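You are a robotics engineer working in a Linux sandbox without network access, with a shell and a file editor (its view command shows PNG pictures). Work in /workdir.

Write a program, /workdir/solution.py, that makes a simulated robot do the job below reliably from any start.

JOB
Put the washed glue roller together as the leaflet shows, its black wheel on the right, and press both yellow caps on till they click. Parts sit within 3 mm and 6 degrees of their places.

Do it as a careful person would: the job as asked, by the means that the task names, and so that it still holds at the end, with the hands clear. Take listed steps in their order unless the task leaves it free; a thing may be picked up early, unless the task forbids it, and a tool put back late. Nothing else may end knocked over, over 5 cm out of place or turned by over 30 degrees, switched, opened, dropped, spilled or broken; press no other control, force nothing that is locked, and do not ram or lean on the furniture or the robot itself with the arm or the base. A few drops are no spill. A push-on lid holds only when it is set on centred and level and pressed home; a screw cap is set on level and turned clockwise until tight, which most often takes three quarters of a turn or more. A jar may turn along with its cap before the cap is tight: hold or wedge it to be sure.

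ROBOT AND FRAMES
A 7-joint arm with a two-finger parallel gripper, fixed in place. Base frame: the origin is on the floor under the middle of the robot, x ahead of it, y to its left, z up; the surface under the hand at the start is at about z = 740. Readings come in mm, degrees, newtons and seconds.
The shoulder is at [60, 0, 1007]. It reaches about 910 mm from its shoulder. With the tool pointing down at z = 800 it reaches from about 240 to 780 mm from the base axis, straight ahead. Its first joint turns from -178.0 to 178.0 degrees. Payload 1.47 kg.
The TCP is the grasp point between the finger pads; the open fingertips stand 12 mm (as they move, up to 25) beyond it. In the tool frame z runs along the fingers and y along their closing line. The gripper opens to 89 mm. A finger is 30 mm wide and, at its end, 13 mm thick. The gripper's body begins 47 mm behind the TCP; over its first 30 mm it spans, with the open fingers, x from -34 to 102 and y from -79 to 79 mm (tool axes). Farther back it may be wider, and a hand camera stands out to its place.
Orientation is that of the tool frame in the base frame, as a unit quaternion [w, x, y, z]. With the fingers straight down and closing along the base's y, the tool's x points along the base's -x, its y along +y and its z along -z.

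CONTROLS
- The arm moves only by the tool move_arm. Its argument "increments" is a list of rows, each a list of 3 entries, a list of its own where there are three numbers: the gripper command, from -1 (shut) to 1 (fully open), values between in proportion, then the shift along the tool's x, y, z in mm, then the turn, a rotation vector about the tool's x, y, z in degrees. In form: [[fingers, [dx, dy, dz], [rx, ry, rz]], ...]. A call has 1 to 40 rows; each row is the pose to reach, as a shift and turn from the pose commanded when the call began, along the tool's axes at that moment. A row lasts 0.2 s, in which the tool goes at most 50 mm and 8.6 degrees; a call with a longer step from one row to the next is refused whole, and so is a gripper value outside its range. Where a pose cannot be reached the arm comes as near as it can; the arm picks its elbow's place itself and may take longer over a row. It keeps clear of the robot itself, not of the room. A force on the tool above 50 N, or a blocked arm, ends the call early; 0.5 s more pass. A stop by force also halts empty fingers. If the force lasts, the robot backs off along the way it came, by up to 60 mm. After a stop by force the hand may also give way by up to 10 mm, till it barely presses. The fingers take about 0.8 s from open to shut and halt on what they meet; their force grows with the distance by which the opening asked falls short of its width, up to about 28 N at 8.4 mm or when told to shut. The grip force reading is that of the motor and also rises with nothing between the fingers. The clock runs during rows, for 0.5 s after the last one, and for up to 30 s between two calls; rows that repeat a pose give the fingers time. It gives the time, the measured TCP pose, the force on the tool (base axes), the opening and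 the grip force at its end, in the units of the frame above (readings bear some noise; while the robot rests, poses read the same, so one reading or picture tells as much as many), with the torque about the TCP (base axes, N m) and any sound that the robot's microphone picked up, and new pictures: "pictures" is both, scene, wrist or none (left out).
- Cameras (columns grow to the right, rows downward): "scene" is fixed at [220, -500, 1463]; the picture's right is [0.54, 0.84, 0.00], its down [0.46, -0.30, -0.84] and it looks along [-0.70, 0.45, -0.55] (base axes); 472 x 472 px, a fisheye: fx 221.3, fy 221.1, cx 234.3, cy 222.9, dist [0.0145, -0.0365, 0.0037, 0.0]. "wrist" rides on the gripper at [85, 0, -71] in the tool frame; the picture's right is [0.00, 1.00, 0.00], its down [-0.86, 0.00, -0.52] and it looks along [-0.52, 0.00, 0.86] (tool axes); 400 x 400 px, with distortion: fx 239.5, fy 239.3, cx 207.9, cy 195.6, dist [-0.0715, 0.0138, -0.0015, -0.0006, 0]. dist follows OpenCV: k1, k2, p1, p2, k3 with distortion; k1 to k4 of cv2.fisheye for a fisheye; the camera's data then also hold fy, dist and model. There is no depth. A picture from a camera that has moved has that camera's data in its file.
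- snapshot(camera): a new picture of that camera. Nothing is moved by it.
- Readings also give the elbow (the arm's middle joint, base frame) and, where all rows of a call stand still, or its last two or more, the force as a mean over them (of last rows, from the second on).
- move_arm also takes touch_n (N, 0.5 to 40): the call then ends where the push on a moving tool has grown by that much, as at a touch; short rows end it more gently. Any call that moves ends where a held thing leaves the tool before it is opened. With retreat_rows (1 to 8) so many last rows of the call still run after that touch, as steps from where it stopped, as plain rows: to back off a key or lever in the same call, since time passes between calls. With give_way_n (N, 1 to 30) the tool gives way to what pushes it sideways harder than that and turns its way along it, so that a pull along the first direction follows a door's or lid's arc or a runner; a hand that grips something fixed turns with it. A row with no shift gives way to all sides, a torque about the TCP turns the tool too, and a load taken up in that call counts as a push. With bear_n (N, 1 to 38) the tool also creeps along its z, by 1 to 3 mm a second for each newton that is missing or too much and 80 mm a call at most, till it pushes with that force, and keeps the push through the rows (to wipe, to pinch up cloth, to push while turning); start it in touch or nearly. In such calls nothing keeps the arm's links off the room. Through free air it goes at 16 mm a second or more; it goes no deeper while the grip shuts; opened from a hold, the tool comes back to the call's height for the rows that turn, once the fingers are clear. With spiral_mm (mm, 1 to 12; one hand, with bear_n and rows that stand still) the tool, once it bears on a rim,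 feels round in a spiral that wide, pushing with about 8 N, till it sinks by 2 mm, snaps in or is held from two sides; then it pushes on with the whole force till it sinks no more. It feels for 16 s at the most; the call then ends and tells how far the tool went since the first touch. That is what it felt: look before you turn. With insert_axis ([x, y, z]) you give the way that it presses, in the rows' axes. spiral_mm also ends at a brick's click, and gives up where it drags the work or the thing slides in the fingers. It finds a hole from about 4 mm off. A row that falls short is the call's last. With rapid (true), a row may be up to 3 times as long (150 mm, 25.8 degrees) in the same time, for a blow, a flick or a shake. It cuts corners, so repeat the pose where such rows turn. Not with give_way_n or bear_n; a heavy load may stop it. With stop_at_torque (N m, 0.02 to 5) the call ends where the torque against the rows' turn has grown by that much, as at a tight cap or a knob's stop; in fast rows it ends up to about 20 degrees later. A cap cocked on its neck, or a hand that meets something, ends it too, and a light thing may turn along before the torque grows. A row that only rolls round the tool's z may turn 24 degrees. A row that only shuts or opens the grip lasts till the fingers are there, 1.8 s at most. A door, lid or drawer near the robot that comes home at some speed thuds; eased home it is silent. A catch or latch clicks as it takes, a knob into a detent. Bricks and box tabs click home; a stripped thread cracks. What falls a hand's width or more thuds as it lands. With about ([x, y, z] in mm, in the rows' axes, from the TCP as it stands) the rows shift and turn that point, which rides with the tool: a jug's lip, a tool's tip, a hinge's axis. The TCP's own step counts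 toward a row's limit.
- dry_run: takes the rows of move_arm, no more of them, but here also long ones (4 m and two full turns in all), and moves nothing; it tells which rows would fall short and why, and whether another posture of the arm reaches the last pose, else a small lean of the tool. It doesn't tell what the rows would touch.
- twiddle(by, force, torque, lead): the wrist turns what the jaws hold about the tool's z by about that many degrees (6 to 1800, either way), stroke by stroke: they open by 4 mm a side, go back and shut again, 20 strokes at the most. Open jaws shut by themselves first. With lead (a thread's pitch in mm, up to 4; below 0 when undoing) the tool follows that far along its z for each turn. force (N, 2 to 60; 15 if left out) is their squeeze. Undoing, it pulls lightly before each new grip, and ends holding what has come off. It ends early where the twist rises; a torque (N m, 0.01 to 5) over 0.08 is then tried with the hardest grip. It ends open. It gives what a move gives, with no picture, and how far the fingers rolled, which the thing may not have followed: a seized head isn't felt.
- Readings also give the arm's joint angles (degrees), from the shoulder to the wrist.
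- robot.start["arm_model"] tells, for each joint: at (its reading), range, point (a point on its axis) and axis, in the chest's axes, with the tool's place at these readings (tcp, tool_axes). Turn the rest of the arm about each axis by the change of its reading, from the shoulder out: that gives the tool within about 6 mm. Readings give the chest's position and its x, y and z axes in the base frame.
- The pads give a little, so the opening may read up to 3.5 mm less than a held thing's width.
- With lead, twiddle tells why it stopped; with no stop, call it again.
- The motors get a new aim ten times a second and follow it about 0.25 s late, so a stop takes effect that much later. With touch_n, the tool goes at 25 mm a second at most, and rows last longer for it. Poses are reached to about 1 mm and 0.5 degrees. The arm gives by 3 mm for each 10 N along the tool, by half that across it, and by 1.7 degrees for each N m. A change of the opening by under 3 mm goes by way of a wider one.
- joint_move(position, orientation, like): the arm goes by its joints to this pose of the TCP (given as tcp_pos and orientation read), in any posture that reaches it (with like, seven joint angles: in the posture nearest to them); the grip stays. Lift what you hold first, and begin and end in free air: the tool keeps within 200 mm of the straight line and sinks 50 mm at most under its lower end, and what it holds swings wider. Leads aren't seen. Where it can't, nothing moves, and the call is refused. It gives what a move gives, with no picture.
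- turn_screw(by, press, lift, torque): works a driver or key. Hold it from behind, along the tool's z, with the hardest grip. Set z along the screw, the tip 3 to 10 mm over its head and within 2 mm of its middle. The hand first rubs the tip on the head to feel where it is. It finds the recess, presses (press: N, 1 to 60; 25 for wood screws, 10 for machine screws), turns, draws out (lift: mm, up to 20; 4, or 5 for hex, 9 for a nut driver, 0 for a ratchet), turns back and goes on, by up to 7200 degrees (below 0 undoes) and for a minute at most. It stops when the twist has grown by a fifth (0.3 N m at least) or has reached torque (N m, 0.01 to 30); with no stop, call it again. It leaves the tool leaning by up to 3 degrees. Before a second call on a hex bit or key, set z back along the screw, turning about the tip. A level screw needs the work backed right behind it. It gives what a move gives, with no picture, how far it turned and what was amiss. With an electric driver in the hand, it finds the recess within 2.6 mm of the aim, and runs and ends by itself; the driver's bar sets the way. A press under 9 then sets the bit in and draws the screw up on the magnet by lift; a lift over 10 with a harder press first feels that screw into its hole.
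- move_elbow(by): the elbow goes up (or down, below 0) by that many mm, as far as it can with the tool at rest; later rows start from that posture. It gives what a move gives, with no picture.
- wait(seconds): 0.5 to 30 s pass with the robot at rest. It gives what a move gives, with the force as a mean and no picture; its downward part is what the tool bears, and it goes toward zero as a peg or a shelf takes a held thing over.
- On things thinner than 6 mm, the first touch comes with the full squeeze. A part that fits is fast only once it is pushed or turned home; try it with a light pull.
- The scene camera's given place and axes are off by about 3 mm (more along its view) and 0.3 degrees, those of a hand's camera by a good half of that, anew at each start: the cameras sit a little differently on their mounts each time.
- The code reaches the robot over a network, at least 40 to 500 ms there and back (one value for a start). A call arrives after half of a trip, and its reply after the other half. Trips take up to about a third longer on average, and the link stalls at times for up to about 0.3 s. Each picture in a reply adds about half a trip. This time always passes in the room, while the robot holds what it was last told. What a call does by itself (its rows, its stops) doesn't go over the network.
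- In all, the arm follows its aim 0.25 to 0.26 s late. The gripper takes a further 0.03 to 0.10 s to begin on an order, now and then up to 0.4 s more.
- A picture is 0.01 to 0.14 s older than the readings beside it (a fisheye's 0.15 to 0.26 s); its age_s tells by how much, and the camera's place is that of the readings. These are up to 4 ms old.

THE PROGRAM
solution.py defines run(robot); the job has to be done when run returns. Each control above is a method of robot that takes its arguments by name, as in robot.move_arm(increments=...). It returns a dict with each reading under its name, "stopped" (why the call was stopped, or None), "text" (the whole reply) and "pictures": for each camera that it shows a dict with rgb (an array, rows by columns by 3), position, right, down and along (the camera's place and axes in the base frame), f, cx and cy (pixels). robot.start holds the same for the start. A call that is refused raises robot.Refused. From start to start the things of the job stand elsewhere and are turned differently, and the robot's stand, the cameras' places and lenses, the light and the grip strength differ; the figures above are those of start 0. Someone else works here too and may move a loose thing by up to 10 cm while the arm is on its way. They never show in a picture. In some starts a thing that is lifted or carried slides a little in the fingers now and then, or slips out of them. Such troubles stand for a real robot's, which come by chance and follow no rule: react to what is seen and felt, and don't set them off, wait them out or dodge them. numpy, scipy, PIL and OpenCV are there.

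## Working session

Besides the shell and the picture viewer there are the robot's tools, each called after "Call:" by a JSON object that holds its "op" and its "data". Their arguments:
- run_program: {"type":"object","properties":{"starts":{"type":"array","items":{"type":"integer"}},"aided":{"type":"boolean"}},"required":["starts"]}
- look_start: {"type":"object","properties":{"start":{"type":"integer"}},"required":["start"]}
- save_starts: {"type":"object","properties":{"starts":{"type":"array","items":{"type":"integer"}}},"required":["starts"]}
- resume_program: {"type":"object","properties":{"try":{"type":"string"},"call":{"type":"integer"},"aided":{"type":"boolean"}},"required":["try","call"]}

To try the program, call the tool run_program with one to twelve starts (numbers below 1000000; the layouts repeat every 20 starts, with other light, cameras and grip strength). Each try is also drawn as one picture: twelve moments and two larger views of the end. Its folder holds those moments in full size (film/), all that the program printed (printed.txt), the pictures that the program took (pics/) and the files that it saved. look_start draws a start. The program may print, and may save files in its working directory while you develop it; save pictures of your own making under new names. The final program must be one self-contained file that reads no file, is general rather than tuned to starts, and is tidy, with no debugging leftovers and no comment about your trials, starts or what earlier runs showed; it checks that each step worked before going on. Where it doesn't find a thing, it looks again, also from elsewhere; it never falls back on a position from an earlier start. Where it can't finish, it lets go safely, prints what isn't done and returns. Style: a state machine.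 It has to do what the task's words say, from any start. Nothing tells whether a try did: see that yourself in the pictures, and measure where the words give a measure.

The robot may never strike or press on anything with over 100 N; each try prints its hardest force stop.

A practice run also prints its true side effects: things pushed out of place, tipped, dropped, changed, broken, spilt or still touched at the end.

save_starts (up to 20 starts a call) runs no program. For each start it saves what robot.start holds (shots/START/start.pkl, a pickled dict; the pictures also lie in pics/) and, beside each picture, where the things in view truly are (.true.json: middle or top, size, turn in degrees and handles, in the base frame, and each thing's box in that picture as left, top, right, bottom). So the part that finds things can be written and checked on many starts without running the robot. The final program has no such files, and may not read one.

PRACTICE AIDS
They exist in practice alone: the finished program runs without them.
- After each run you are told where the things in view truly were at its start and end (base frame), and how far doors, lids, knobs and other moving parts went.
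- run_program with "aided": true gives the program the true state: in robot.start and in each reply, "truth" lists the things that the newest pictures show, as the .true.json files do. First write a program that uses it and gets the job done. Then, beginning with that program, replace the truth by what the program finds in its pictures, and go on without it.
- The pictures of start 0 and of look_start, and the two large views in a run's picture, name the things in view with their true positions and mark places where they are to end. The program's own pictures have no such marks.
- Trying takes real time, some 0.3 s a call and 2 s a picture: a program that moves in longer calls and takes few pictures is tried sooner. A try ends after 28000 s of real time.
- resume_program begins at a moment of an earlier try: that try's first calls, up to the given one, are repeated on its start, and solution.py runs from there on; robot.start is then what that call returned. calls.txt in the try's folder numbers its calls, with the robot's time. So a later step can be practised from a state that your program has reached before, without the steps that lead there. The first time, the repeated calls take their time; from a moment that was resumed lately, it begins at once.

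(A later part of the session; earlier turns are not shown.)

```bash
cd /workdir; cat src/45_plan.py src/50_arm.py
```

```text
# ---------------------------------------------------------------- planning

UPPER_ARM, FOREARM, FOREARM_DROOP, WRIST_OFFSET, HAND_LENGTH = 297.7, 351.2, 12.75, 76.0, 247.0
LET_GO = 5.0        # how much wider than a part the fingers open to leave it
TILTS = (0, 6, -6, 12, -12, 18, -18, 24, -24, 30, -30, 37, -37, 45, -45, 53, -53, 60, -60)

# A grasp as planned: the tool's pose, the part's pose in the hand, where it is to go, how far above
# that it is let go, how wide its faces are apart, and how much wider the fingers open on the way in.
Plan = collections.namedtuple("Plan", "tool hold goal drop width spare cost")
NO_PLAN = Plan(None, None, None, 0, 0, 0, np.inf)


def lean_of(tool):
    return float(np.degrees(np.arccos(np.clip(-tool[2, 2], -1, 1))))


def wrist_of(tool):
    """The wrist's place from the shoulder with the elbow up, and how far the hand is bent down there."""
    along = tool[:3, 2]
    flange = tool[:3, 3] - HAND_LENGTH * along - SHOULDER
    outward = unit(flange * (1, 1, 0))
    forearm, bend = outward, 90.0
    for _ in range(3):
        wrist = flange - np.sign(bend) * WRIST_OFFSET * unit(forearm - (forearm @ along) * along)
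        span = norm(wrist)
        inner = np.arccos(np.clip((FOREARM ** 2 + span ** 2 - UPPER_ARM ** 2) / (2 * FOREARM * span), -1, 1))
        pitch = np.arcsin(wrist[2] / span) - inner - np.radians(FOREARM_DROOP)
        forearm = np.cos(pitch) * outward + np.sin(pitch) * Z
        bend = np.degrees(pitch - np.arctan2(along[2], along @ outward))
    return wrist, bend


def strain(tool):
    """How awkward a pose is for the arm; infinite where it is out of reach."""
    wrist, bend = wrist_of(tool)
    roll = abs(wrap(yaw_and_lean(tool)[0] - azimuth(tool[:3, 3])))
    if norm(wrist[:2]) < 130 or not 225 < norm(wrist) < 640 or roll > 160:
        return np.inf
    return max(0, (roll - 100) / 40) ** 2 + max(0, (norm(wrist) - 605) / 25) ** 2 + min(max(0, (15 - bend) / 10), 4)


@functools.cache
def hand_points(opening):
    """Points on the fingers and on the body of the hand."""
    shape = gripper_shape(opening)
    fine, coarse = shape.skin(3.0), shape.skin(12.0)
    return fine[fine[:, 2] > -17], coarse[coarse[:, 2] <= -17]


def room_for(tools, opening, things, limit=5.0, load=None):
    """The least clearance, up to a limit, of the hand and its load at these poses.

    It is below 0 also where they meet the table. The leaflet counts as nearer than it is.
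    """
    least = limit
    clouds = [(points, points.mean(0), norm(points - points.mean(0)).max())
              for points in (*hand_points(round(opening)), load) if points is not None]
    for tool, (points, middle, radius) in itertools.product(tools, clouds):
        least = min(least, 20 * ((points @ tool[2, :3]).min() + tool[2, 3] - TABLE))
        for thing in things:
            berth = 8.0 * (thing.shape is LEAFLET)
            relative = inverse(thing.pose) @ tool
            low, high = thing.shape.bounds
            centre = apply(relative, middle)
            if least > 0 and norm(centre - np.clip(centre, low, high)) < radius + limit + berth:
                least = min(least, thing.shape.clearance(apply(relative, points), limit + berth) - berth)
        if least <= 0:
            break
    return least


def grasps(part):
    """All ways to set the fingers on a part as it lies: the tool's pose, the width and a cost."""
    across, back = np.meshgrid(np.linspace(-15, 15, 31), np.linspace(-30, 0, 31))
    for grip in part.shape.grips:
        closing = part.pose[:3, grip.axis]
        if abs(closing[2]) > 0.65:
            continue
        down = unit(closing[2] * closing - Z)
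        for tilt, (j, sink) in itertools.product(TILTS, enumerate(grip.sinks)):
            cosine, sine, _ = direction(tilt)
            depth = back * cosine - across * sine
            touching = depth > depth.max() - sink - grip.rise
            offset = (-(across * cosine + back * sine)[touching].mean(), 0, sink - depth.max())
            for sign, (i, anchor) in itertools.product((1, -1), enumerate(grip.anchors)):
                upright = pose(apply(part.pose, anchor), np.c_[sign * np.cross(closing, down), sign * closing, down])
                tool = upright @ shift(*offset) @ turn(y=tilt) @ shift(z=-reach_of_tips(grip.width))
                yield tool, grip.width, grip.cost + 0.3 * i + 0.5 * j


def way_in(tool, width, part, things):
    """What it costs the hand to get to a grasp and lift off, and the spare opening that it takes."""
    least = room_for([shift(z=up) @ tool for up in (0, 15, 40)], width, things)
    best = (np.inf, 0)
    if least > 1 and room_for([tool], width + 6, [part]) > 1:
        for spare in (20, 14, 9):
            room = min(least, room_for([tool @ shift(z=-back) for back in (0, 8, 20, 45)], min(width + spare, 89), things))
            if room > 1:
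                best = min(best, (0.08 * (20 - spare) + 0.5 * max(0, 4 - room), spare))
            if room >= min(least, 4):
                break
    return best


def way_out(tool, width, things, drops):
    """What it costs the hand to let go at that pose and leave, and the drop that it takes."""
    best = (np.inf, 0)
    for drop in sorted(drops, reverse=True):
        at = shift(z=drop) @ tool
        room = room_for([at @ shift(z=-back) for back in (0, 15)], width + LET_GO, things, 3.0)
        if room < 0.3:
            break
        best = min(best, (0.12 * drop + 0.4 * (3 - room), drop))
    if best[0] < np.inf and room_for([shift(z=best[1] + up) @ tool for up in (10, 25, 50)], width + LET_GO, things) < 0.3:
        return np.inf, 0
    return best


def plan_move(part, goals, things, drops=(0,), shunned=()):
    """The best grasp that takes a part to one of the goals, each a pose with a cost.

    Where there is none, the plan's cost is infinite.
    """
    options = []
    for tool, width, cost in grasps(part):
        cost += (lean_of(tool) / 25) ** 2 + strain(tool) + strain(tool @ shift(z=-70))
        cost += sum(4 for other in shunned if norm(untwist(inverse(other) @ tool)) < 20)
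        hold = inverse(part.pose) @ tool
        for goal, extra in goals if cost < np.inf else ():
            lean = lean_of(goal @ hold)
            if lean < 62:
                options.append((cost + extra + (lean / 16) ** 2, tool, width, goal, goal @ hold))
    best, entries, patience = NO_PLAN, {}, 150
    for cost, tool, width, goal, end in sorted(options, key=lambda option: option[0]):
        patience -= best is not NO_PLAN
        if cost > best.cost or not patience:
            break
        if id(tool) not in entries:
            entries[id(tool)] = way_in(tool, width, part, things)
        entry, spare = entries[id(tool)]
        if cost + entry < best.cost:
            cost += strain(end) + strain(shift(z=100) @ end) / 2
        if cost + entry < best.cost:
            leaving, drop = way_out(end, width, things, drops)
            if cost + entry + leaving < best.cost:
                best = Plan(tool, inverse(tool) @ part.pose, goal, drop, width, spare, cost + entry + leaving)
    return best


def canted(part):
    """The part as it would stand if the closing fingers tipped it a little onto one edge."""
    for axis, angle in itertools.product(part.pose[:3, :3].T, (13, -13)):
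        if abs(axis[2]) < 0.3:
            at = pose(part.position, (turn(*angle * axis) @ part.pose)[:3, :3])
            yield Thing(part.shape, shift(z=bottom_of(part.shape, part.pose) - bottom_of(part.shape, at)) @ at)


def bottom_of(shape, at):
    return apply(at, shape.shell)[:, 2].min()


def likenesses(shape, at):
    """The poses in which a shape looks the same as at that one."""
    rolls = range(-30, 31, 10) if shape.rolls else (0,)
    return [at @ twin @ turn(x=roll) for twin in shape.twins for roll in rolls]


def levelled(shape, at):
    """The same pose, a roller being rolled so that its y lies level."""
    if not shape.rolls or abs(at[2, 0]) > 0.95:
        return at
    y = unit(np.cross(Z, at[:3, 0]))
    return pose(at[:3, 3], np.c_[at[:3, 0], y, np.cross(at[:3, 0], y)])


def viewpoint(target, yaw, distance, slant):
    """The tool pose whose camera looks at the target, so far off the vertical, from the heading yaw."""
    tool = hand((0, 0, 0), yaw) @ turn(y=31.2 - slant)
    camera = tool @ CAMERA_IN_TOOL
    return shift(*(target - distance * camera[:3, 2] - camera[:3, 3])) @ tool


def viewpoints(target, distance, count, things, blinds, taken=()):
    """Clear tool poses that show the target past the blinds from different sides."""
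    ring = target + np.array([15 * direction(angle) + 8 * Z for angle in range(0, 360, 60)])
    options = []
    for roll, slant, farther in itertools.product(range(-135, 136, 30), (31, 16, 0, -15), (0, 50, 110)):
        tool = viewpoint(target, azimuth(target) + roll, distance + farther, slant)
        cost = strain(tool) + (31 - slant) / 30 + farther / 50 + abs(roll) / 200
        if cost < np.inf:
            eye = (tool @ CAMERA_IN_TOOL)[:3, 3]
            hidden = np.any([np.zeros(len(ring))] + [blind.hides(eye, ring, 1.0) for blind in blinds], 0)
            options.append((cost + 6 * hidden.mean(), unit(target - eye), tool))
    chosen, sights = [], [unit(target - view.camera[:3, 3]) for view in taken]
    while options and len(chosen) < count:
        options.sort(key=lambda o: o[0] + 6 * sum(max(0, 0.75 - norm(o[1] - sight)) for sight in sights))
        _, sight, tool = options.pop(0)
        if room_for([tool], 89, things, 20.0) > 15:
            chosen.append(tool)
            sights.append(sight)
    return sorted(chosen, key=lambda tool: wrap(yaw_and_lean(tool)[0] - azimuth(target)))


# ---------------------------------------------------------------- moving

HEADROOM = 135.0        # over the table, for whatever the arm swings across it


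def polar(tool):
    """Azimuth, radius, height, roll and lean of the tool, as seen from the shoulder."""
    angle = azimuth(tool[:3, 3])
    roll, lean = yaw_and_lean(turn(z=-angle) @ tool)
    return np.r_[angle, norm((tool[:3, 3] - SHOULDER)[:2]), tool[2, 3], roll, lean[:2]]


def from_polar(p):
    return shift(*SHOULDER[:2]) @ turn(z=p[0]) @ hand((p[1], 0, p[2]), p[3], (*p[4:], 0))


def way(start, goal, step=40.0, last_joint=0.0):
    """Poses a row apart that swing round the shoulder, the wrist rolling the way it has room for."""
    a, b = polar(start), polar(goal)
    roll = wrap(b[3] - a[3])
    a[3] = b[3] - roll if abs(roll) < 20 else wrap(a[3] + last_joint) - last_joint
    rough = [from_polar(p) for p in np.linspace(a, b, 7)]
    moves = np.array([untwist(inverse(p) @ q) for p, q in zip(rough, rough[1:])])
    count = 1 + int(6 * max(norm(moves[:, :3]).max() / step, norm(moves[:, 3:]).max() / 7.5))
    return [from_polar(p) for p in np.linspace(a, b, count + 1)[1:]]


def raised(tool, height, pull=0.0):
    """The tool at that height or more, pulled toward the shoulder and kept within easy reach."""
    p = polar(tool)
    p[1:3] = max(p[1] - pull, min(p[1], 330)), max(p[2], height)
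    for _ in range(30):
        span = norm(wrist_of(from_polar(p))[0])
        p[1] += 8 * (int(span < 235) - int(span > 630))
    return from_polar(p)


def route(start, goal, opening, things, load=None):
    """The stops of the lowest way up, across and down that has room; None if there is none."""
    points = np.vstack([hand_points(round(opening))[0]] + ([] if load is None else [load]))
    floor = TABLE + HEADROOM - min((points @ tool[2, :3]).min() for tool in (start, goal))
    best = (0.0, None)
    for higher, pull in sorted(itertools.product((0, 60, 130, 190), (0, 50, 120)), key=sum):
        up, over = (raised(tool, floor + higher, pull) for tool in (start, goal))
        room = room_for(way(up, over, 25.0), opening, things, 20.0, load)
        if room > best[0]:
            legs = way(start, up, 20.0)[1:] + way(over, goal, 20.0)[:-1]
            room = min(room, max(1, 5 * room_for(legs, opening, things, 4.0, load)))
        if room > best[0]:
            best = (room, [up, over, goal])
        if room >= 20:
            break
    return best[1]


class Arm:
    """The robot. Each move is worked out from the measured pose, so errors do not add up."""

    def __init__(self, robot):
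        self.robot, self.reading = robot, robot.start
        self.grip = 1.0
        self.mount = np.zeros(6)
        self.latched = False    # whether the last that was heard of a catch was its taking

    @property
    def tool(self):
        w, x, y, z = self.reading["orientation"]
        return pose(self.reading["tcp_pos"], Rotation.from_quat([x, y, z, w]).as_matrix())

    @property
    def opening(self):
        return self.reading["gripper_width"]

    def follow(self, start, poses, **options):
        """Go through the poses, one to a row. Returns why the arm stopped early, or None."""
        while poses:
            batch, poses = poses[:20], poses[20:]
            steps = [untwist(inverse(start) @ p) for p in batch]
            rows = [[self.grip, step[:3].tolist(), step[3:].tolist()] for step in steps]
            self.reading = self.robot.move_arm(increments=rows, **options)
            for sound in re.findall("snap|click|pop", str(self.reading.get("heard"))):
                self.latched = sound != "pop"
            if self.reading["stopped"] or "out of reach" in self.reading["text"]:
                return self.reading["stopped"] or "out of reach"
            start = batch[-1]
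        return None

    def go(self, goal, step=40.0, start=None, **options):
        start = self.tool if start is None else start
        return self.follow(start, way(start, goal, step, self.reading["joint angles"][6]) + [goal], **options)

    def stay(self, rows, **options):
        return self.follow(self.tool, [self.tool] * rows, **options)

    def open_to(self, opening):
        self.grip = float(np.clip(opening / 44.5 - 1, -1, 1))
        self.stay(3)

    def look(self, load=None):
        picture = self.robot.snapshot(camera="wrist")["pictures"]["wrist"]
        return View(picture, self.tool[:3, 3], self.opening, self.mount, load)
```

```bash
cd /workdir; cat src/60_job.py
```

```text
# ---------------------------------------------------------------- the job

# A step of the leaflet: the part's seat in the frame, its place in the rack, the heights above the seat
# at which it meets its guides and at which it may be let go, its top, and the push that seats it.
Step = collections.namedtuple("Step", "name shape seat in_rack gates drops top push")
STEPS = (
    Step("trough", TROUGH, (0, 0, 26), None, (94, 6), (0,), -11, 8),
    Step("wiper", WIPER, (0, 24.5, 74), (0, 74, 34), (58,), (0, 10, 20), 26, 6),
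    Step("brass roller", BRASS, (0, 0, 56), (0, -80, 38), (54,), range(0, 28, 3), 20, 0),
    Step("rubber roller", RUBBER, (0, 0, 88), (0, 0, 34), (22,), (0, 3, 6), 12, 0),
    Step("right cap", CAP, (72, 0, 109), None, (7.5,), (0,), 9.4, 20),
    Step("left cap", CAP, (-72, 0, 109), None, (7.5,), (0,), 9.4, 20),
    Step("shelf", SHELF, (0, -56, 71), None, (9,), (0, 2, 4), 4.7, 8),
)
SURE, LIKELY = 0.45, 0.2        # credits
MOST_TROUBLES = 6               # in one step


class Trouble(Exception):
    """Something did not work. The message tells what; a state may be named that puts it right."""

    def __init__(self, message, remedy=None):
        super().__init__(message)
        self.remedy = remedy


def credit_of(thing):
    return thing.credit if thing else 0.0


def misfit(shape, at, goal):
    """How far a pose is from the nearest one that looks like the goal, in mm and degrees."""
    errors = [untwist(inverse(levelled(shape, goal @ twin)) @ levelled(shape, at)) for twin in shape.twins]
    error = min(errors, key=lambda e: norm(e[3:]))
    return norm(error[:3]), norm(error[3:])


class Assembly:
    """A state machine: each state is a method that returns the next one."""

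    def __init__(self, robot):
        self.arm = Arm(robot)
        self.ahead = azimuth(self.arm.tool[:3, 3])
        self.frame = self.rack = self.leaflet = None
        self.views = []             # of the last survey
        self.table = None           # the cells of the grid that lie on the table
        self.loose = {}             # for each step to come, its part where last seen
        self.done = []
        self.plan = NO_PLAN
        self.staging = False        # whether the plan only sets the part down for a better grip
        self.hold = None            # the part's pose in the hand
        self.shunned = []           # grasps that failed
        self.barren = []            # places where a part seemed to be and was not
        self.troubles = 0
        self.remedy = None

    def run(self):
        state = self.survey
        while state:
            try:
                state = state()
            except (Trouble, self.arm.robot.Refused) as trouble:
                print(f"{self.step.name}: {trouble}")
                self.troubles += 1
                self.remedy = getattr(trouble, "remedy", None)
                state = self.recover if self.troubles < MOST_TROUBLES else self.give_up
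                if self.troubles > MOST_TROUBLES + 2:
                    break
        missing = [step.name for step in STEPS if step not in self.done]
        print("Not done: " + ", ".join(missing) if missing else "The glue roller is put together.")

    # ------------------------------------------------------------ what is known

    @property
    def step(self):
        return next((step for step in STEPS if step not in self.done), STEPS[-1])

    def seat(self, step):
        return self.frame.pose @ shift(*step.seat)

    def seated(self):
        return [Thing(step.shape, self.seat(step)) for step in self.done]

    def things(self, but=None):
        """All that is known to stand on the table."""
        known = [self.frame, self.rack, self.leaflet, *self.loose.values()]
        return [thing for thing in known if thing is not None and thing is not but] + self.seated()

    def near(self, position, distance):
        return self.table & (norm((GRID - position)[..., :2]) < distance)

    def free_spots(self, part):
        """Places near a part, in easy reach, with bare table all round."""
        bare = from_above(self.views, [view.likeness("table") for view in self.views], 0, ()) > 0.6
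        bare = bare & self.table | (norm((GRID - part.position)[..., :2]) < part.shape.radius + 10)
        for thing in self.things(but=part):
            bare &= norm((GRID - thing.position)[..., :2]) > min(thing.shape.radius, 130)
        room = CELL * cv2.distanceTransform(bare.astype(np.uint8), cv2.DIST_L2, 3) - part.shape.radius
        reach = norm((GRID - SHOULDER)[..., :2])
        merit = 4 * np.minimum(room, 60) - np.abs(reach - 500) - 0.3 * norm(GRID - part.position)
        merit[room < 5] = -np.inf
        spots = []
        while len(spots) < 3 and merit.max() > -np.inf:
            spots.append(GRID[np.unravel_index(merit.argmax(), merit.shape)])
            merit[norm(GRID - spots[-1]) < 70] = -np.inf
        return spots

    def resting_places(self, part):
        """Poses in which a part can be left on the table, each with a cost."""
        shape = part.shape
        return [(shift(*spot) @ turn(z=yaw) @ rest @ twin, 0.5 * i + 30 * (k > 0))
                for i, spot in enumerate(self.free_spots(part)) for yaw in range(0, 360, 30)
                for k, rest in enumerate(shape.steady_rests) for twin in shape.twins]

    # ------------------------------------------------------------ moves and looks

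    def feel(self, goal, step=40.0, **options):
        """Move toward a pose; tells whether a touch ended the move."""
        stopped = self.arm.go(goal, step, **options)
        self.check_hold()
        if stopped == "out of reach":
            raise Trouble("a pose is out of reach")
        return bool(stopped)

    def move(self, goal, step=40.0, **options):
        if self.feel(goal, step, **options):
            raise Trouble("the hand met something on its way")

    def check_hold(self):
        if self.hold is not None and self.arm.opening < 0.5 * self.plan.width:
            below = pose((*(self.arm.tool @ self.hold)[:2, 3], TABLE)) @ self.step.shape.rests[0]
            self.hold, self.loose[self.step] = None, Thing(self.step.shape, below)
            raise Trouble("it slipped out of the fingers")

    def travel(self, goal, but=None):
        load = None if self.hold is None else apply(self.hold, self.step.shape.shell)
        stops = route(self.arm.tool, goal, self.arm.opening, self.things(but), load)
        if stops is None:
            raise Trouble("there is no clear way")
        for stop in stops:
            if stop is goal or norm(untwist(inverse(self.arm.tool) @ stop)) > 6 < norm(untwist(inverse(goal) @ stop)):
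                self.move(stop)

    def look(self):
        """A view of the room, past whatever the hand holds."""
        return self.arm.look(None if self.hold is None else Thing(self.step.shape, self.hold))

    def look_round(self, target, distance, count, blinds, taken=()):
        """The views already taken of a place, and so many more from other sides."""
        views = list(taken)
        if self.arm.grip < 1 and self.hold is None:
            self.arm.open_to(89)
        for tool in viewpoints(target, distance, count, self.things(), blinds, taken):
            self.travel(tool)
            views.append(self.look())
        if not views:
            raise Trouble("there is no place to look from")
        return views

    def in_hand(self, view, others):
        """The held part as a view shows it. Where it has clearly slid between the pads, the hold is renewed."""
        part = Thing(self.step.shape, view.tool @ self.hold, slack_axes=view.tool[:3, :3])
        kept = refit(part, [view], others, (0.6, 0.3, 0.6, 0.25, 0.5, 0.5), span=3)
        slid = refit(part, [view], others, (4, 0.3, 4, 0.25, 5, 0.8), span=18)
        if slid.clarity < 1.25 * kept.clarity:
            return kept
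        self.hold = inverse(view.tool) @ slid.pose
        return slid

    def aim(self, lift):
        """By sight, bring the held part so far above its seat."""
        goal_in_frame = inverse(self.frame.pose) @ self.plan.goal
        for patience in range(6):
            view = self.arm.look()
            others = self.things(but=self.frame)
            part = self.in_hand(view, others + [self.frame])
            frame = refit(self.frame, [view], others + [part], (3, 3, 1, 0.08, 0.08, 1), span=7)
            if frame.support < 0.55 or frame.credit < LIKELY:
                raise Trouble("the frame is not where it was", self.find_frame)
            goal = shift(z=lift) @ frame.pose @ goal_in_frame
            error = untwist(inverse(part.pose) @ goal)
            if part.shape.rolls:
                goal = goal @ turn(x=-error[3])
                error[3] = 0
            off = goal[:3, 3] - part.position
            if norm(off[:2]) < 0.5 + 0.1 * patience and abs(off[2]) < 2 and norm(error[3:]) * part.shape.radius < 50:
                return
            self.move(goal @ inverse(part.pose) @ view.tool, 10.0, start=view.tool, touch_n=8)

    def lift(self):
        """How far the held part is above its goal."""
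        return (self.arm.tool @ self.hold)[2, 3] - self.plan.goal[2, 3]

    def sink(self, depth, touch, **options):
        return self.feel(shift(z=-depth) @ self.arm.tool, 3.0 if depth > 15 else 1.5, touch_n=touch, **options)

    def bear(self, force, **options):
        self.arm.stay(6, bear_n=force, insert_axis=(-Z @ self.arm.tool[:3, :3]).tolist(), **options)
        self.check_hold()

    def rise(self, by):
        self.move(raised(self.arm.tool, self.arm.tool[2, 3] + by), 5.0, give_way_n=3, touch_n=20)

    def get_clear(self):
        """Lift the hand, and what it holds, above all that stands on the table."""
        lowest = self.arm.tool[2, 3] - reach_of_tips(0)
        if self.hold is not None:
            lowest = min(lowest, bottom_of(self.step.shape, self.arm.tool @ self.hold))
        if lowest < TABLE + HEADROOM - 15:
            self.rise(TABLE + HEADROOM - 10 - lowest)

    def let_go(self):
        self.hold = None
        self.arm.open_to(self.arm.opening + LET_GO + 0.5)

    # ------------------------------------------------------------ states

    def survey(self):
        """Look along the table from high up, to both sides as far as it goes."""
        def look_at(angle):
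            self.move(viewpoint(SHOULDER * (1, 1, 0) + 520 * direction(angle) + TABLE * Z, angle, 490, 0))
            self.views.append(self.arm.look())
            return self.views[-1]

        self.move(raised(self.arm.tool, 1100))
        self.arm.open_to(89)
        self.views = []
        middle = self.ahead + 9 * (self.troubles % 3)
        first = look_at(middle)
        for side in (1, -1):
            view = first
            for angle in middle + side * np.array([27, 54, 81]):
                strip = SHOULDER * (1, 1, 0) + TABLE * Z + np.arange(350, 750, 10)[:, None] * direction(angle - 10 * side)
                if view.likeness("table").take(view.spots(strip)).mean() < 0.08 or abs(angle) > 150:
                    break
                view = look_at(angle)
        self.table = table_top(self.views) & (norm((GRID - SHOULDER)[..., :2]) < 950)
        self.leaflet = self.leaflet or search(LEAFLET, self.views, [], self.table)
        frame = search(FRAME, self.views, [self.leaflet] * bool(self.leaflet), self.table)
        if frame is None or frame.credit < LIKELY:
            raise Trouble("the frame is not to be seen")
        self.frame = frame
        return self.calibrate

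    def calibrate(self):
        """Fix the frame's pose and the camera's mount from four sides."""
        views = self.look_round(self.frame.position + 50 * Z, 235, 4, [self.leaflet] * bool(self.leaflet))
        self.frame = refit(self.frame, views, self.things(but=self.frame))
        fit([self.frame], views, self.things(but=self.frame), (5, 4, 3, 2, 1.5, 1.5), calibrate=len(views) > 2)
        if self.frame.support < 0.6:
            raise Trouble("the frame is not where it was")
        return self.take_stock

    def take_stock(self):
        """Find the rack and all loose parts in the pictures of the survey."""
        region = self.near(self.frame.position, 550)
        self.loose = {}
        if self.rack is None:
            self.leaflet = search(LEAFLET, self.views, [self.frame], region)
            self.rack = search(RACK, self.views, self.things(), region)
        for place in self.barren:
            region &= ~self.near(place, 40)
        for step in sorted((s for s in STEPS if s not in self.done), key=lambda s: (not s.in_rack, s.shape is TROUGH)):
            if step.in_rack and self.rack and not (step is self.step and self.troubles):
                self.loose[step] = Thing(step.shape, self.rack.pose @ shift(*step.in_rack))
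                continue
            for rests in (step.shape.rests[:1], step.shape.rests):
                part = search(step.shape, self.views, self.things(), region, rests)
                if part and part.credit > (LIKELY / 2 if rests is step.shape.rests else SURE):
                    self.loose[step] = part
                    break
        return self.locate

    def find_frame(self):
        """Look for the frame round where it was, with the part still in the hand."""
        views = self.look_round(self.frame.position, 330, 3, [])
        others = [thing for thing in (self.rack, self.leaflet, *self.loose.values()) if thing]
        frame = max(refit(self.frame, views, self.things(but=self.frame)),
                    search(FRAME, views, others, self.near(self.frame.position, 200)), key=credit_of)
        if frame.credit < LIKELY:
            raise Trouble("the frame is not to be seen", self.put_aside)
        self.plan = self.plan._replace(goal=frame.pose @ inverse(self.frame.pose) @ self.plan.goal)
        self.frame = frame
        return self.carry

    def locate(self):
        """Look at this step's part from close by."""
        guess = self.loose.get(self.step)
        if guess is None:
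            raise Trouble("it is not to be seen")
        shape, others = guess.shape, self.things(but=guess)
        views = []
        for distance in (240, 300):
            views = self.look_round(guess.position, distance, 2, others, views)
            part = refit(guess, views, others, Thing.ON_TABLE)
            if part.credit < SURE:
                part = max(part, search(shape, views, others, self.near(guess.position, 140), enough=SURE), key=credit_of)
            tilted = refit(part, views, others, Thing.FREE)
            if tilted.credit > part.credit + 0.03 and np.hypot(*misfit(shape, tilted.pose, part.pose)) > 2:
                part = tilted
            if part.credit > SURE:
                break
        if part.credit < LIKELY:
            self.barren.append(self.loose.pop(self.step).position)
            raise Trouble("it is not where it was")
        part.pose, part.slack = levelled(shape, part.pose), Thing.ON_TABLE
        self.loose[self.step] = part
        return self.choose_grasp

    def choose_grasp(self):
        """Plan to take the part straight to its seat, or else to where it can be gripped better."""
        step, part = self.step, self.loose[self.step]
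        others = self.things(but=part)
        goals = [(goal, 0) for goal in likenesses(step.shape, self.seat(step))]
        self.plan, self.staging = plan_move(part, goals, others, step.drops, self.shunned), False
        if self.plan.cost > 14:
            goals = self.resting_places(part)
            staged = plan_move(part, goals, others, (0,), self.shunned)
            if staged is NO_PLAN and self.plan is NO_PLAN:
                staged = min((plan_move(tipped, goals, others, (0,), self.shunned) for tipped in canted(part)),
                             key=lambda plan: plan.cost, default=NO_PLAN)
            if staged.cost + 10 < self.plan.cost:
                self.plan, self.staging = staged, True
        if self.plan is NO_PLAN:
            raise Trouble("the hand has no room to grip it")
        return self.pick

    def pick(self):
        part, plan = self.loose[self.step], self.plan
        others, grasp = self.things(but=part), inverse(part.pose) @ plan.tool
        self.shunned.append(plan.tool)
        self.travel(plan.tool @ shift(z=-70))
        self.arm.open_to(plan.width + plan.spare)
        for back in (22, 0):
            view = self.arm.look()
            seen = refit(part, [view], others, (5, 5, 0.5, 0.08, 0.08, 4))
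            if seen.credit < 0.5 * min(self.loose[self.step].credit, 0.6):
                raise Trouble("it is not where it was")
            part = seen
            self.move(part.pose @ grasp @ shift(z=-back), 5.0, start=view.tool, touch_n=5)
        self.arm.open_to(0)
        if not max(0.5 * plan.width, plan.width - 4) < self.arm.opening < plan.width + 2:
            self.arm.open_to(plan.width + plan.spare)
            raise Trouble("the fingers did not close on it")
        self.hold, self.arm.latched = plan.hold, False
        del self.loose[self.step]
        self.rise(45)
        view = self.arm.look()
        self.hold = inverse(view.tool) @ self.in_hand(view, others).pose
        return self.set_down if self.staging else self.carry

    def put_aside(self):
        """Plan to leave the held part on the table, to start the step afresh."""
        part = Thing(self.step.shape, self.arm.tool @ self.hold)
        costs = []
        for rest, cost in self.resting_places(part):
            for goal in likenesses(part.shape, rest):
                tool = goal @ inverse(self.hold)
                costs.append((cost + strain(tool) + (lean_of(tool) / 16) ** 2, goal, tool))
        for cost, goal, tool in sorted(costs, key=lambda option: option[0]):
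            if cost < np.inf and way_out(tool, self.plan.width, self.things(), (0, 4))[0] < np.inf:
                self.plan, self.staging = self.plan._replace(goal=goal), True
                return self.set_down
        raise Trouble("there is no room to put it down")

    def set_down(self):
        """Stand the part on the free spot of the plan."""
        goal = self.plan.goal
        self.travel(shift(z=25) @ goal @ inverse(self.hold))
        self.in_hand(self.arm.look(), self.things())
        self.move(shift(z=10) @ goal @ inverse(self.hold), 5.0, touch_n=4)
        self.sink(15, 3)
        self.let_go()
        self.loose[self.step] = Thing(self.step.shape, goal)
        self.rise(40)
        return self.locate if self.troubles < MOST_TROUBLES else self.withdraw

    def carry(self):
        """Bring the part over the frame."""
        above = max(self.step.gates[0] + 12, TABLE + HEADROOM - 10 - bottom_of(self.step.shape, self.plan.goal))
        self.travel(shift(z=above) @ self.plan.goal @ inverse(self.hold))
        return self.insert

    def insert(self):
        """Aim the part at its guides and lower it by feel; a cap is pushed on till it clicks."""
        step, drop = self.step, self.plan.drop
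        for gate in step.gates:
            self.aim(gate + 4)
            self.sink(min(12, self.lift() - drop + 2), 3)
            if self.lift() > max(gate - 2.5, drop + 2):
                if step.push:
                    self.bear(step.push, spiral_mm=2.5)
                else:
                    self.sink(6, 6, give_way_n=2)
        if step.shape is CAP and not self.arm.latched:
            self.bear(step.push)
        for _ in range(3):
            if drop + 2.5 < self.lift() < step.gates[-1] - 3 and step.shape is not CAP:
                self.sink(self.lift() - drop + 2 * (drop == 0), 6, give_way_n=2)
        if self.lift() > drop + 4.5:
            raise Trouble("it did not go in", self.put_aside if self.troubles % 3 == 2 else None)
        self.let_go()
        self.get_clear()
        return self.press if step.shape is CAP and not self.arm.latched else self.check

    def press(self):
        """Press the part home with the shut fingertips."""
        step = self.step
        top = self.seat(step)[:3, 3] + (step.top + reach_of_tips(0)) * Z
        tools = [hand(top, heading(self.frame.pose[:3, 0]) + yaw) for yaw in range(0, 360, 90)]
        tool = min(tools, key=lambda t: strain(t) - room_for([t], 0, self.things()))
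        self.arm.open_to(0)
        self.travel(shift(z=20) @ tool)
        self.move(shift(z=14) @ tool, 10.0, touch_n=4)
        self.sink(18, 4)
        self.bear(30 if step.shape is CAP else 8)
        self.get_clear()
        return self.check

    def check(self):
        """See from two sides that the part sits in its place."""
        step = self.step
        views = self.look_round(self.seat(step)[:3, 3], 215, 2, self.things())
        frame = refit(self.frame, views, self.things(but=self.frame) + [Thing(step.shape, self.seat(step))])
        if frame.credit < LIKELY:
            raise Trouble("the frame is not where it was", self.survey)
        self.frame = frame
        part = refit(Thing(step.shape, self.seat(step)), views, self.things(), (4, 4, 4, 5, 5, 5))
        off, turned = misfit(step.shape, part.pose, self.seat(step))
        proud = part.position[2] - self.seat(step)[2, 3]
        if part.credit < LIKELY or off > 2.8 or turned > 5 or step.shape is CAP and not self.arm.latched and proud > 1:
            self.loose[step] = part
            nearly = part.credit > LIKELY and off < 8 and proud > 1 and self.troubles % 3 < 2
            raise Trouble("it does not sit in its place", self.press if nearly else None)
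        self.loose.pop(step, None)
        self.done.append(step)
        self.troubles, self.shunned, self.barren = 0, [], []
        return self.withdraw if len(self.done) == len(STEPS) else self.locate

    def recover(self):
        """Get clear, then take the step up again from what is known."""
        self.get_clear()
        if self.hold is not None:
            return self.remedy or (self.set_down if self.staging else self.carry)
        return self.remedy or (self.locate if self.step in self.loose else self.survey)

    def give_up(self):
        self.get_clear()
        return self.withdraw if self.hold is None else self.put_aside

    def withdraw(self):
        self.arm.go(raised(self.arm.tool, 1050, 60))
        return None


def run(robot):
    Assembly(robot).run()
```

```bash
cd /workdir; cat src/dev.py 2>/dev/null || ls src tools; cat tools/mk.sh tools/lg.sh tools/sv.py tools/off.py tools/ed.py
```

```text
src:
10_geometry.py
20_shapes.py
30_vision.py
40_search.py
45_plan.py
50_arm.py
60_job.py

tools:
base.py
col0.py
dev.py
ed.py
edge0.py
ex1.py
ex10.py
ex2.py
ex3.py
ex4.py
ex5.py
ex6.py
ex7.py
ex8.py
ex9.py
exlib.py
fitframe.py
fitframe2.py
fitparts.py
lg.sh
micro.py
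mk.sh
mont.py
none.py
off.py
ortho0.py
show.py
sv.py
t1.py
t10.py
t11.py
t12.py
t13.py
t14.py
t15.py
t2.py
t3.py
t4.py
t5.py
t6.py
t7.py
t8.py
t9.py
tab.py
vis0.py
#!/bin/bash
cd /workdir; cat src/[1-8]*.py tools/dev.py tools/$1.py > solution.py; python3 -c "import solution"
#!/bin/bash
# lg.sh RUNTAG FROM_REGEX [nlines] [occurrence]
f=$(ls -d /workdir/runs/*$1* | tail -1)/log.txt
awk -v pat="$2" -v occ="${4:-1}" '$0~pat{c++} c>=occ{print}' $f | grep -v "look #" | grep -v "asked=\[0. 0. 0.\] went.*F=.*w=[0-9.]* *$" | sed -e 's/; the command.*//' -e 's/stopped in row [0-9]*: //' -e 's/it sank and bears.*/SANK/' -e "s/'//g" -e 's/  */ /g' -e 's/\[ /[/g' -e 's/ \]/]/g' | cut -c1-170 | head -${3:-40}
# sv.py RUNTAG "[ids]" cols scale [nofit]
exec(open('/workdir/tools/off.py').read())
import os
d=sorted(glob.glob(f'/workdir/runs/*{sys.argv[1]}*'))[-1]
L=pickle.load(open(d+'/log.pkl','rb'))
BY={s.colour:s for s in (FRAME,RACK,LEAFLET,TROUGH,WIPER,CAP,SHELF,BRASS,RUBBER)}
ids=eval(sys.argv[2]); sc=float(sys.argv[4]) if len(sys.argv)>4 else 1.5; ims=[]
for i in ids:
    l=L[i]; v=View(l['pic'],l['tcp'],l['opening'],l['mount']); last={}
    for c,p,j in l['fits']: last[c]=Thing(BY[c],p); v.jitter=j
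    im=bigdraw(v,[] if len(sys.argv)>5 else list(last.values()),sc,col=(0,255,0)).copy(); cv2.putText(im,str(i),(3,14),0,.5,(255,255,0)); ims.append(im)
mont(ims,int(sys.argv[3]),'/workdir/out/a.png',1)
# offline loader: exec src + dev
import glob,sys,pickle,time
sys.path.insert(0,'/workdir/tools')
for f in sorted(glob.glob('/workdir/src/[1-8]*.py')): exec(compile(open(f).read(),f,'exec'))
np.set_printoptions(precision=2,suppress=True,linewidth=170)
from mont import mont
SHAPES={'roller frame':(FRAME,shift(0,14,-53)),'glue trough':(TROUGH,shift()),'glue wiper':(WIPER,shift()),'brass roller':(BRASS,shift(x=-9)),'rubber roller':(RUBBER,shift()),'feed shelf':(SHELF,shift()),'bearing cap':(CAP,shift())}
def load(tag):
    L=pickle.load(open(glob.glob(f'/workdir/runs/*{tag}/log.pkl')[-1],'rb')); m=np.zeros(6)
    return [View(l['pic'],l['tcp'],l['opening'],m) for l in L],L
def alltruth(L):
    out={}
    for l in L:
        for t in l.get('truth') or []:
            k=[k for k in out if k[0]==t['name'] and norm(np.array(k[1])-t['centre'])<5]
            if not k: out[(t['name'],tuple(t['centre']))]=t
    return list(out.values())
def truths(tr,name):
    return [Thing(SHAPES[name][0],shift(*t['centre'])@turn(z=t['yaw'])@SHAPES[name][1]) for t in tr if t['name']==name]
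def draw(v,things,sc=2,others=(),col=(0,255,0)):
    im=cv2.resize(v.data['rgb'],None,fx=sc,fy=sc,interpolation=cv2.INTER_CUBIC)
    for t in things:
        _,px,_,_=v.edges_of(t,[o for o in (*things,*others) if o is not t])
        for p in np.round((px+.5)*sc-.5).astype(int): im[p[1],p[0]]=col
    return im[:int(355*sc)]
BY={s.colour:s for s in (FRAME,RACK,LEAFLET,TROUGH,WIPER,CAP,SHELF,BRASS,RUBBER)}
def loadrun(tag): return pickle.load(open(sorted(glob.glob(f'/workdir/runs/*{tag}*/log.pkl'))[-1],'rb'))
def mkview(l): return View(l['pic'],l['tcp'],l['opening'],l['mount'].copy())
def known(l): return [Thing(BY[c],p) for c,p in l['things']]
def bigdraw(v,things,sc,others=(),col=(255,0,0)):
    im=cv2.resize(v.data['rgb'],None,fx=sc,fy=sc,interpolation=cv2.INTER_CUBIC)
    for t in things:
        _,px,_,_=v.edges_of(t,[o for o in (*things,*others) if o is not t])
        for p in np.round((px+.5)*sc-.5).astype(int): cv2.circle(im,(int(p[0]),int(p[1])),int(sc>=3),col,-1)
    return im[:int(355*sc)]
class F:
    def __init__(s,p): s.p='/workdir/'+p; s.s=open(s.p).read()
    def rep(s,a,b):
        assert a in s.s,a
        s.s=s.s.replace(a,b); s.save(); return s
    def save(s): open(s.p,'w').write(s.s)
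    def method(s,name,new,ind='    '):
        import re
        a=s.s.index(f'\n{ind}def {name}(')+1
        m=re.search(r'\n\n+(?=%s\S)'%(' {0,4}' if ind else ''),s.s[a:]); b=a+m.start() if m else len(s.s.rstrip('\n'))
        s.s=s.s[:a]+new.strip('\n')+s.s[b:]; s.save(); return s
```

```bash
cd /workdir; cat tools/dev.py; cat tools/t3.py; ls runs | tail -30; ls shots | head -50
```

```text
# ---- development helpers
import pickle,time,sys
np.set_printoptions(precision=2,suppress=True,linewidth=170)
LOG=[]; INSEARCH=False; OUT=None; JOB=None
def say(*a):
    global OUT
    OUT=OUT or open('log.txt','w'); print(*a,file=OUT,flush=True)
SHAPES={'roller frame':(FRAME,shift(0,14,-53)),'glue trough':(TROUGH,shift()),'glue wiper':(WIPER,shift()),'brass roller':(BRASS,shift(x=-9)),'rubber roller':(RUBBER,shift()),'feed shelf':(SHELF,shift()),'bearing cap':(CAP,shift())}
def truths(tr,name):
    return [Thing(SHAPES[name][0],shift(*t['centre'])@turn(z=t['yaw'])@SHAPES[name][1]) for t in tr if t['name']==name]
def _look(self,load=None):
    r=self.robot.snapshot(camera='wrist'); v=View(r['pictures']['wrist'],self.tool[:3,3],self.opening,self.mount,load); v.id=len(LOG)
    LOG.append(dict(pic=v.data,tcp=self.tool[:3,3].copy(),opening=self.opening,mount=self.mount.copy(),t=self.reading['t'],truth=r.get('truth'),fits=[],hold=JOB and JOB.hold,
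        things=[(t.shape.colour,t.pose) for t in JOB.things()] if JOB and JOB.frame else []))
    say(f'  look #{v.id}'); return v
Arm.look=_look
_follow=Arm.follow
def _f(self,start,poses,**o):
    t0=self.tool; s=_follow(self,start,poses,**o); r=self.reading
    if o or s or len(poses)==3 and np.allclose(start,poses[-1]) or 'heard' in r:
        say(f"   mv t={r['t']} {({k:v for k,v in o.items() if k!='insert_axis'})} asked={(poses[-1]-start)[:3,3].round(1)} went={(self.tool-t0)[:3,3].round(1)} F={r['wrist_force']} w={r['gripper_width']}"+(f" lift={JOB.lift():.1f}" if JOB and JOB.hold is not None else ''),r.get('heard',''),(s or '')[:90].replace('the force on the tool changed by as much as was asked','TOUCH'))
    return s
Arm.follow=_f
_refit=refit
def refit(thing,views,others,slack=None,quiet=False,**k):
    c=_refit(thing,views,others,slack,**k)
    if not quiet and not INSEARCH:
        say(f"    fit {c.shape.colour} {[v.id for v in views]} moved={np.r_[c.position-thing.position,untwist(inverse(thing.pose)@c.pose)[3:]].round(1)} sup={c.support:.2f}/{c.seen} cr={c.credit:.2f} cl={c.clarity:.2f}")
        for v in views: LOG[v.id]['fits'].append((c.shape.colour,c.pose,v.jitter.copy()))
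    return c
_search=search
def search(shape,views,*a,**k):
    global INSEARCH
    t0=time.process_time(); INSEARCH=True; c=_search(shape,views,*a,**k); INSEARCH=False
    say(f"    search {shape.colour} -> "+(f"{c.position.round(1)} {untwist(c.pose)[3:].round()} sup={c.support:.2f} cr={c.credit:.2f}" if c else 'None'),f'{time.process_time()-t0:.0f}s')
    if c:
        for v in views: LOG[v.id]['fits'].append((c.shape.colour,c.pose,v.jitter.copy()))
    return c
_misfit=misfit
def misfit(shape,at,goal):
    m=_misfit(shape,at,goal); say(f'    misfit {m[0]:.1f} mm {m[1]:.1f} deg',(at-goal)[:3,3].round(1)); return m
_in_hand=Assembly.in_hand
def _ih(self,view,others):
    h=self.hold; r=_in_hand(self,view,others)
    if h is not self.hold:
        say('    HOLD',untwist(inverse(h)@self.hold).round(1),f'cl={r.clarity:.2f}'); LOG[view.id]['fits'].append((r.shape.colour,r.pose,view.jitter.copy()))
    return r
Assembly.in_hand=_ih
def _wrap(name):
    f=getattr(Assembly,name)
    def g(self):
        say(f"== {name} [{self.step.name}] t={self.arm.reading['t']} cpu={time.process_time():.0f}")
        try: r=f(self)
        except Exception as e: say('!! ',repr(e)); raise
        if name=='choose_grasp':
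            p=self.plan; say(f"    plan w={p.width}+{p.spare} lean={lean_of(p.tool):.0f}/{lean_of(p.goal@inverse(p.hold)):.0f} drop={p.drop} cost={p.cost:.1f} staging={self.staging} at={p.tool[:3,3].round()}")
        if name=='calibrate': say('    mount',self.arm.mount,untwist(self.frame.pose),self.frame.support)
        return r
    setattr(Assembly,name,g)
for _n in 'survey calibrate take_stock locate choose_grasp pick set_down carry insert press check recover give_up withdraw put_aside find_frame'.split():
    if hasattr(Assembly,_n): _wrap(_n)
def save(): pickle.dump(LOG,open('log.pkl','wb'))
def run(robot):
    global JOB
    JOB=Assembly(robot)
    try: JOB.run()
    finally: save()
exec(open('/workdir/tools/off.py').read())
def err(t,ts):
    if t is None or not ts: return '   ?'
    e=min((untwist(inverse(o.pose@w)@t.pose) for o in ts for w in t.shape.twins),key=lambda e:norm(e))
    return '%3.0f/%-2.0f'%(norm(e[:3]),norm(e[3:]))
for s in eval(sys.argv[1]):
    V,L=load(f'start{s}'); tr=alltruth(L); known=[]; line=f'{s} '; reg=table_top(V)&(norm(GRID[...,:2]-SHOULDER[:2])<950); cv2.imwrite(f'out/top{s}.png',reg.T[::-1,::-1].astype(np.uint8)*255)
    T={n:truths(tr,n) for n in SHAPES}
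    T['rack']=[Thing(RACK,shift(z=-34)@T['rubber roller'][0].pose)]
    T['leaf']=[Thing(LEAFLET,shift(*t['centre'][:2],740)@turn(z=t['yaw'])@shift(y=-96)@turn(x=-30)) for t in tr if t['name']=='roller leaflet']
    for n,sh in (('leaf',LEAFLET),('roller frame',FRAME),('rack',RACK),('brass roller',BRASS),('rubber roller',RUBBER),('glue wiper',WIPER),('feed shelf',SHELF),('glue trough',TROUGH),('bearing cap',CAP),('bearing cap',CAP)):
        t0=time.time(); t=search(sh,V,known,reg if sh not in (BRASS,RUBBER,WIPER) else norm(GRID-known[2].position)<150,rests=sh.rests[:1],enough=.45 if sh in(BRASS,RUBBER,WIPER) else .55); c=t.credit if t else 0
        line+=f'|{n.split()[-1][:2]} {err(t,T[n])} {c:.2f} {time.time()-t0:.0f}'
        if t: known.append(t)
    print(line,flush=True)
011_start130
011_start131
011_start132
011_start133
011_start134
011_start135
011_start136
011_start137
011_start138
011_start139
012_start5
013_start5
014_start5
014_start7
015_start4
015_start5
015_start7
015_start9
016_start9
017_start9
018_start4
018_start5
018_start7
018_start9
019_start0
019_start1
019_start10
019_start11
019_start14
019_start6
0
1
10
11
12
13
14
15
16
17
18
19
2
3
4
5
6
7
8
9
```

```bash
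cd /workdir; grep -n "STATE\|: .*not\|slipped\|met some" runs/019_start6/log.txt | head -60; tail -30 runs/019_start6/printed.txt
```

```text
46:!!  Trouble('it slipped out of the fingers')
120:!!  Trouble('it slipped out of the fingers')
trough: it slipped out of the fingers
trough: it is not where it was
trough: the frame is not where it was
trough: the frame is not where it was
trough: it slipped out of the fingers
trough: the fingers did not close on it
Not done: trough, wiper, brass roller, rubber roller, right cap, left cap, shelf
```

```bash
cd /workdir; tools/lg.sh 019_start6 "== locate" 170
```

```text
== locate [trough] t=44.8 cpu=25
 fit grey [9, 10] moved=[-0.6 -1.5 0.2 0. 0. -0.] sup=0.88/530 cr=0.79 cl=0.49
 fit grey [9, 10] moved=[0.2 -0. 0.7 -0. 0.3 0.1] sup=0.91/530 cr=0.82 cl=0.51
== choose_grasp [trough] t=66.9 cpu=26
 plan w=56+20 lean=12/12 drop=0 cost=1.3 staging=False at=[471. 375. 778.]
== pick [trough] t=66.9 cpu=27
 fit grey [11] moved=[-0.6 1.8 0.7 -0. 0. 0.] sup=0.99/232 cr=0.91 cl=0.57
 mv t=76.1 {touch_n: 5} asked=[-2.8 10.3 -46.8] went=[-2.7 11.5 -47.] F=[-0.5, -0.5, 0.1] w=76.2 
 fit grey [12] moved=[0.7 -0.6 0.3 0. 0. 0.] sup=0.88/242 cr=0.82 cl=0.47
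 mv t=78.4 {touch_n: 5} asked=[-0.6 3. -21.] went=[1.2 3.8 -20.5] F=[0.3, 0.6, -0.5] w=76.2 
 mv t=82.6 {give_way_n: 3, touch_n: 20} asked=[0. -0. 45.] went=[-0.9 -1.1 44.7] F=[0.3, 0.5, -0.1] w=56.3 lift=33.3 
 fit grey [13] moved=[-0.3 0. -0.2 -0. -0.1 0.] sup=0.83/168 cr=0.73 cl=0.37
 fit grey [13] moved=[-0.4 0.2 -0.5 -0. -0.3 0.1] sup=0.84/168 cr=0.74 cl=0.37
== carry [trough] t=82.6 cpu=28
 mv t=85.1 {} asked=[0. 0. 89.4] went=[-0.9 2.3 89.5] F=[0.2, -0.9, 1.7] w=0.1 lift=122.5 the held thing left the tool
!! Trouble(it slipped out of the fingers)
== recover [trough] t=85.1 cpu=29
== locate [trough] t=85.1 cpu=29
 fit grey [14, 15] moved=[-7.2 -0.8 0. -0. -0. -0.4] sup=0.28/530 cr=0.17 cl=0.13
 search grey -> [489.6 374.8 754.2] [-0. 0. 117.] sup=0.98 cr=0.86 8s
 fit grey [14, 15] moved=[0.1 0.2 0.7 -3.9 0.3 0.] sup=0.90/502 cr=0.79 cl=0.48
== choose_grasp [trough] t=94.0 cpu=38
 plan w=56+20 lean=12/12 drop=0 cost=1.3 staging=False at=[490. 373. 778.]
== pick [trough] t=94.0 cpu=39
 fit grey [16] moved=[4.5 2.1 0. 0. -0. -2.1] sup=0.03/232 cr=0.02 cl=0.05
!! Trouble(it is not where it was)
== recover [trough] t=108.0 cpu=39
 mv t=111.2 {give_way_n: 3, touch_n: 20} asked=[0. 0. 45.3] went=[1.1 0.4 46.7] F=[0.4, 0.5, -0.6] w=76.1 
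== locate [trough] t=111.2 cpu=39
 fit grey [17, 18] moved=[-4.9 -4.2 0. -0. -0. 0.1] sup=0.04/502 cr=0.04 cl=0.05
 search grey -> [484.4 437.9 754.] [-0. -0. 117.] sup=0.56 cr=0.47 4s
 fit grey [17, 18] moved=[-0.9 1.9 0.1 -0. -0. -0.] sup=0.58/512 cr=0.51 cl=0.32
 misfit 2.1 mm 0.0 deg [-0.9 1.9 0.1]
== choose_grasp [trough] t=119.9 cpu=44
 plan w=56+20 lean=12/12 drop=0 cost=1.3 staging=False at=[484. 438. 778.]
== pick [trough] t=119.9 cpu=45
 fit grey [19] moved=[2.6 -5.7 0.3 -0. 0. -0.1] sup=0.57/232 cr=0.48 cl=0.32
 mv t=133.0 {touch_n: 5} asked=[-2.6 5. -46.6] went=[-1.8 7.1 -47.1] F=[-0.4, -0.5, -0.6] w=75.8 
 fit grey [20] moved=[-2.5 5.9 -0.3 -0. -0. 0.2] sup=0.55/232 cr=0.49 cl=0.31
 mv t=135.3 {touch_n: 5} asked=[-5.3 7.5 -20.2] went=[-5.6 7.4 -19.6] F=[0.6, -0.1, 0.0] w=75.8 
 mv t=139.7 {give_way_n: 3, touch_n: 20} asked=[0. -0. 45.] went=[0. -0.3 45.7] F=[-0.9, 0.1, -0.6] w=56.0 lift=34.7 
 fit grey [21] moved=[-0.3 -0.1 -0.8 -0. 0.1 -0.1] sup=0.46/168 cr=0.38 cl=0.23
 fit grey [21] moved=[-0.7 0.8 -1.4 -0. -0.5 -0.1] sup=0.46/176 cr=0.40 cl=0.24
== carry [trough] t=139.7 cpu=47
== insert [trough] t=146.8 cpu=47
 fit grey [22] moved=[-0.1 -0.1 -0.2 0. -0.1 -0.1] sup=0.48/170 cr=0.29 cl=0.29
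 fit grey [22] moved=[1.3 -0.1 -0.2 -0. -0.5 0.] sup=0.46/174 cr=0.30 cl=0.28
 fit red [22] moved=[-0.7 -1. -0.1 -0. 0. 0.7] sup=0.59/158 cr=0.21 cl=0.28
 mv t=148.9 {touch_n: 8} asked=[-0.4 1.1 -13.] went=[0. 1.8 -13.] F=[0.8, 0.8, -0.8] w=56.0 lift=98.4 
 fit grey [23] moved=[-0.1 -0.1 -0.2 0. -0.1 -0.1] sup=0.49/170 cr=0.31 cl=0.29
 fit grey [23] moved=[1.3 -0.2 -0.3 0. -0.4 -0.1] sup=0.48/176 cr=0.31 cl=0.29
 fit red [23] moved=[0.4 -0.8 -0.3 0. 0. 0.] sup=0.48/188 cr=0.14 cl=0.27
!! Trouble(the frame is not where it was)
== recover [trough] t=148.9 cpu=48
 mv t=151.3 {give_way_n: 3, touch_n: 20} asked=[0. 0. 14.1] went=[-0.1 1. 14.8] F=[0.0, -0.2, -0.1] w=56.0 lift=113.2 
== find_frame [trough] t=151.3 cpu=48
 fit red [24, 25, 26] moved=[-0.2 -0.3 -0. -0. 0. -0.2] sup=0.96/124 cr=0.73 cl=0.64
 search red -> [522.3 135.7 740.1] [0. 0. -2.] sup=0.96 cr=0.73 31s
== carry [trough] t=162.9 cpu=81
== insert [trough] t=197.5 cpu=81
 fit grey [27] moved=[-0.1 0.3 -0.7 -0.2 0.1 0.9] sup=0.26/172 cr=0.17 cl=0.16
 fit grey [27] moved=[-0.3 -0.1 -5.1 0. 3.3 0.] sup=0.48/164 cr=0.33 cl=0.30
 HOLD [-0.3 -0.1 -5.1 0. 3.3 0.] cl=0.30
 fit red [27] moved=[-0. 0.6 -0.2 0. -0. 0.6] sup=0.59/205 cr=0.17 cl=0.30
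!! Trouble(the frame is not where it was)
== recover [trough] t=197.5 cpu=81
 mv t=199.6 {give_way_n: 3, touch_n: 20} asked=[0. 0. 9.7] went=[0.8 0.1 11.] F=[0.4, -0.7, -0.7] w=56.0 lift=117.5 
== find_frame [trough] t=199.6 cpu=81
 mv t=208.1 {} asked=[82.2 88.9 0.2] went=[81.2 89.7 0.5] F=[-0.1, -0.4, 1.0] w=0.0 lift=156.4 the held thing left the tool
!! Trouble(it slipped out of the fingers)
== recover [trough] t=208.1 cpu=82
== locate [trough] t=208.1 cpu=82
 fit grey [29, 30] moved=[-6.8 6.7 -0. -0. 0. -3.] sup=0.14/362 cr=0.09 cl=0.09
 search grey -> [565.3 194.7 767.6] [90. -2. -2.] sup=0.45 cr=0.29 26s
 fit grey [29, 30] moved=[2.1 2.4 -3.1 5.7 0.7 0.7] sup=0.57/210 cr=0.43 cl=0.25
 misfit 4.4 mm 5.8 deg [2.1 2.4 -3.1]
 fit grey [29, 30, 31, 32] moved=[-6.6 7.8 0. 0. 0. -1.7] sup=0.13/775 cr=0.08 cl=0.07
 search grey -> [622.6 84.2 767.7] [68. -71. -71.] sup=0.42 cr=0.27 32s
 fit grey [29, 30, 31, 32] moved=[1.6 1. -10.4 3.2 0.5 -5.6] sup=0.49/549 cr=0.36 cl=0.33
 misfit 10.6 mm 6.5 deg [1.6 1. -10.4]
== choose_grasp [trough] t=252.8 cpu=143
 plan w=28+20 lean=18/12 drop=0 cost=33.1 staging=True at=[622. 80. 795.]
== pick [trough] t=252.8 cpu=143
 fit grey [33] moved=[2.9 0.3 -0. 0. -0.5 0.] sup=0.44/124 cr=0.24 cl=0.25
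 mv t=293.0 {touch_n: 5} asked=[3.9 11.6 -45.2] went=[1.1 8.3 -44.1] F=[0.3, 0.3, 0.0] w=48.1 
 fit grey [34] moved=[0.7 0.1 -0. 0. -0.2 0.] sup=0.36/124 cr=0.19 cl=0.16
 mv t=295.2 {touch_n: 5} asked=[3.9 10.7 -21.6] went=[6.2 12.1 -21.3] F=[0.5, -0.3, 0.3] w=48.1 
!! Trouble(the fingers did not close on it)
== give_up [trough] t=298.4 cpu=144
 mv t=303.0 {give_way_n: 3, touch_n: 20} asked=[-0. 0. 94.6] went=[-0.5 -0.8 96.1] F=[-1.1, -0.1, 0.5] w=48.0 
== withdraw [trough] t=303.0 cpu=144
```

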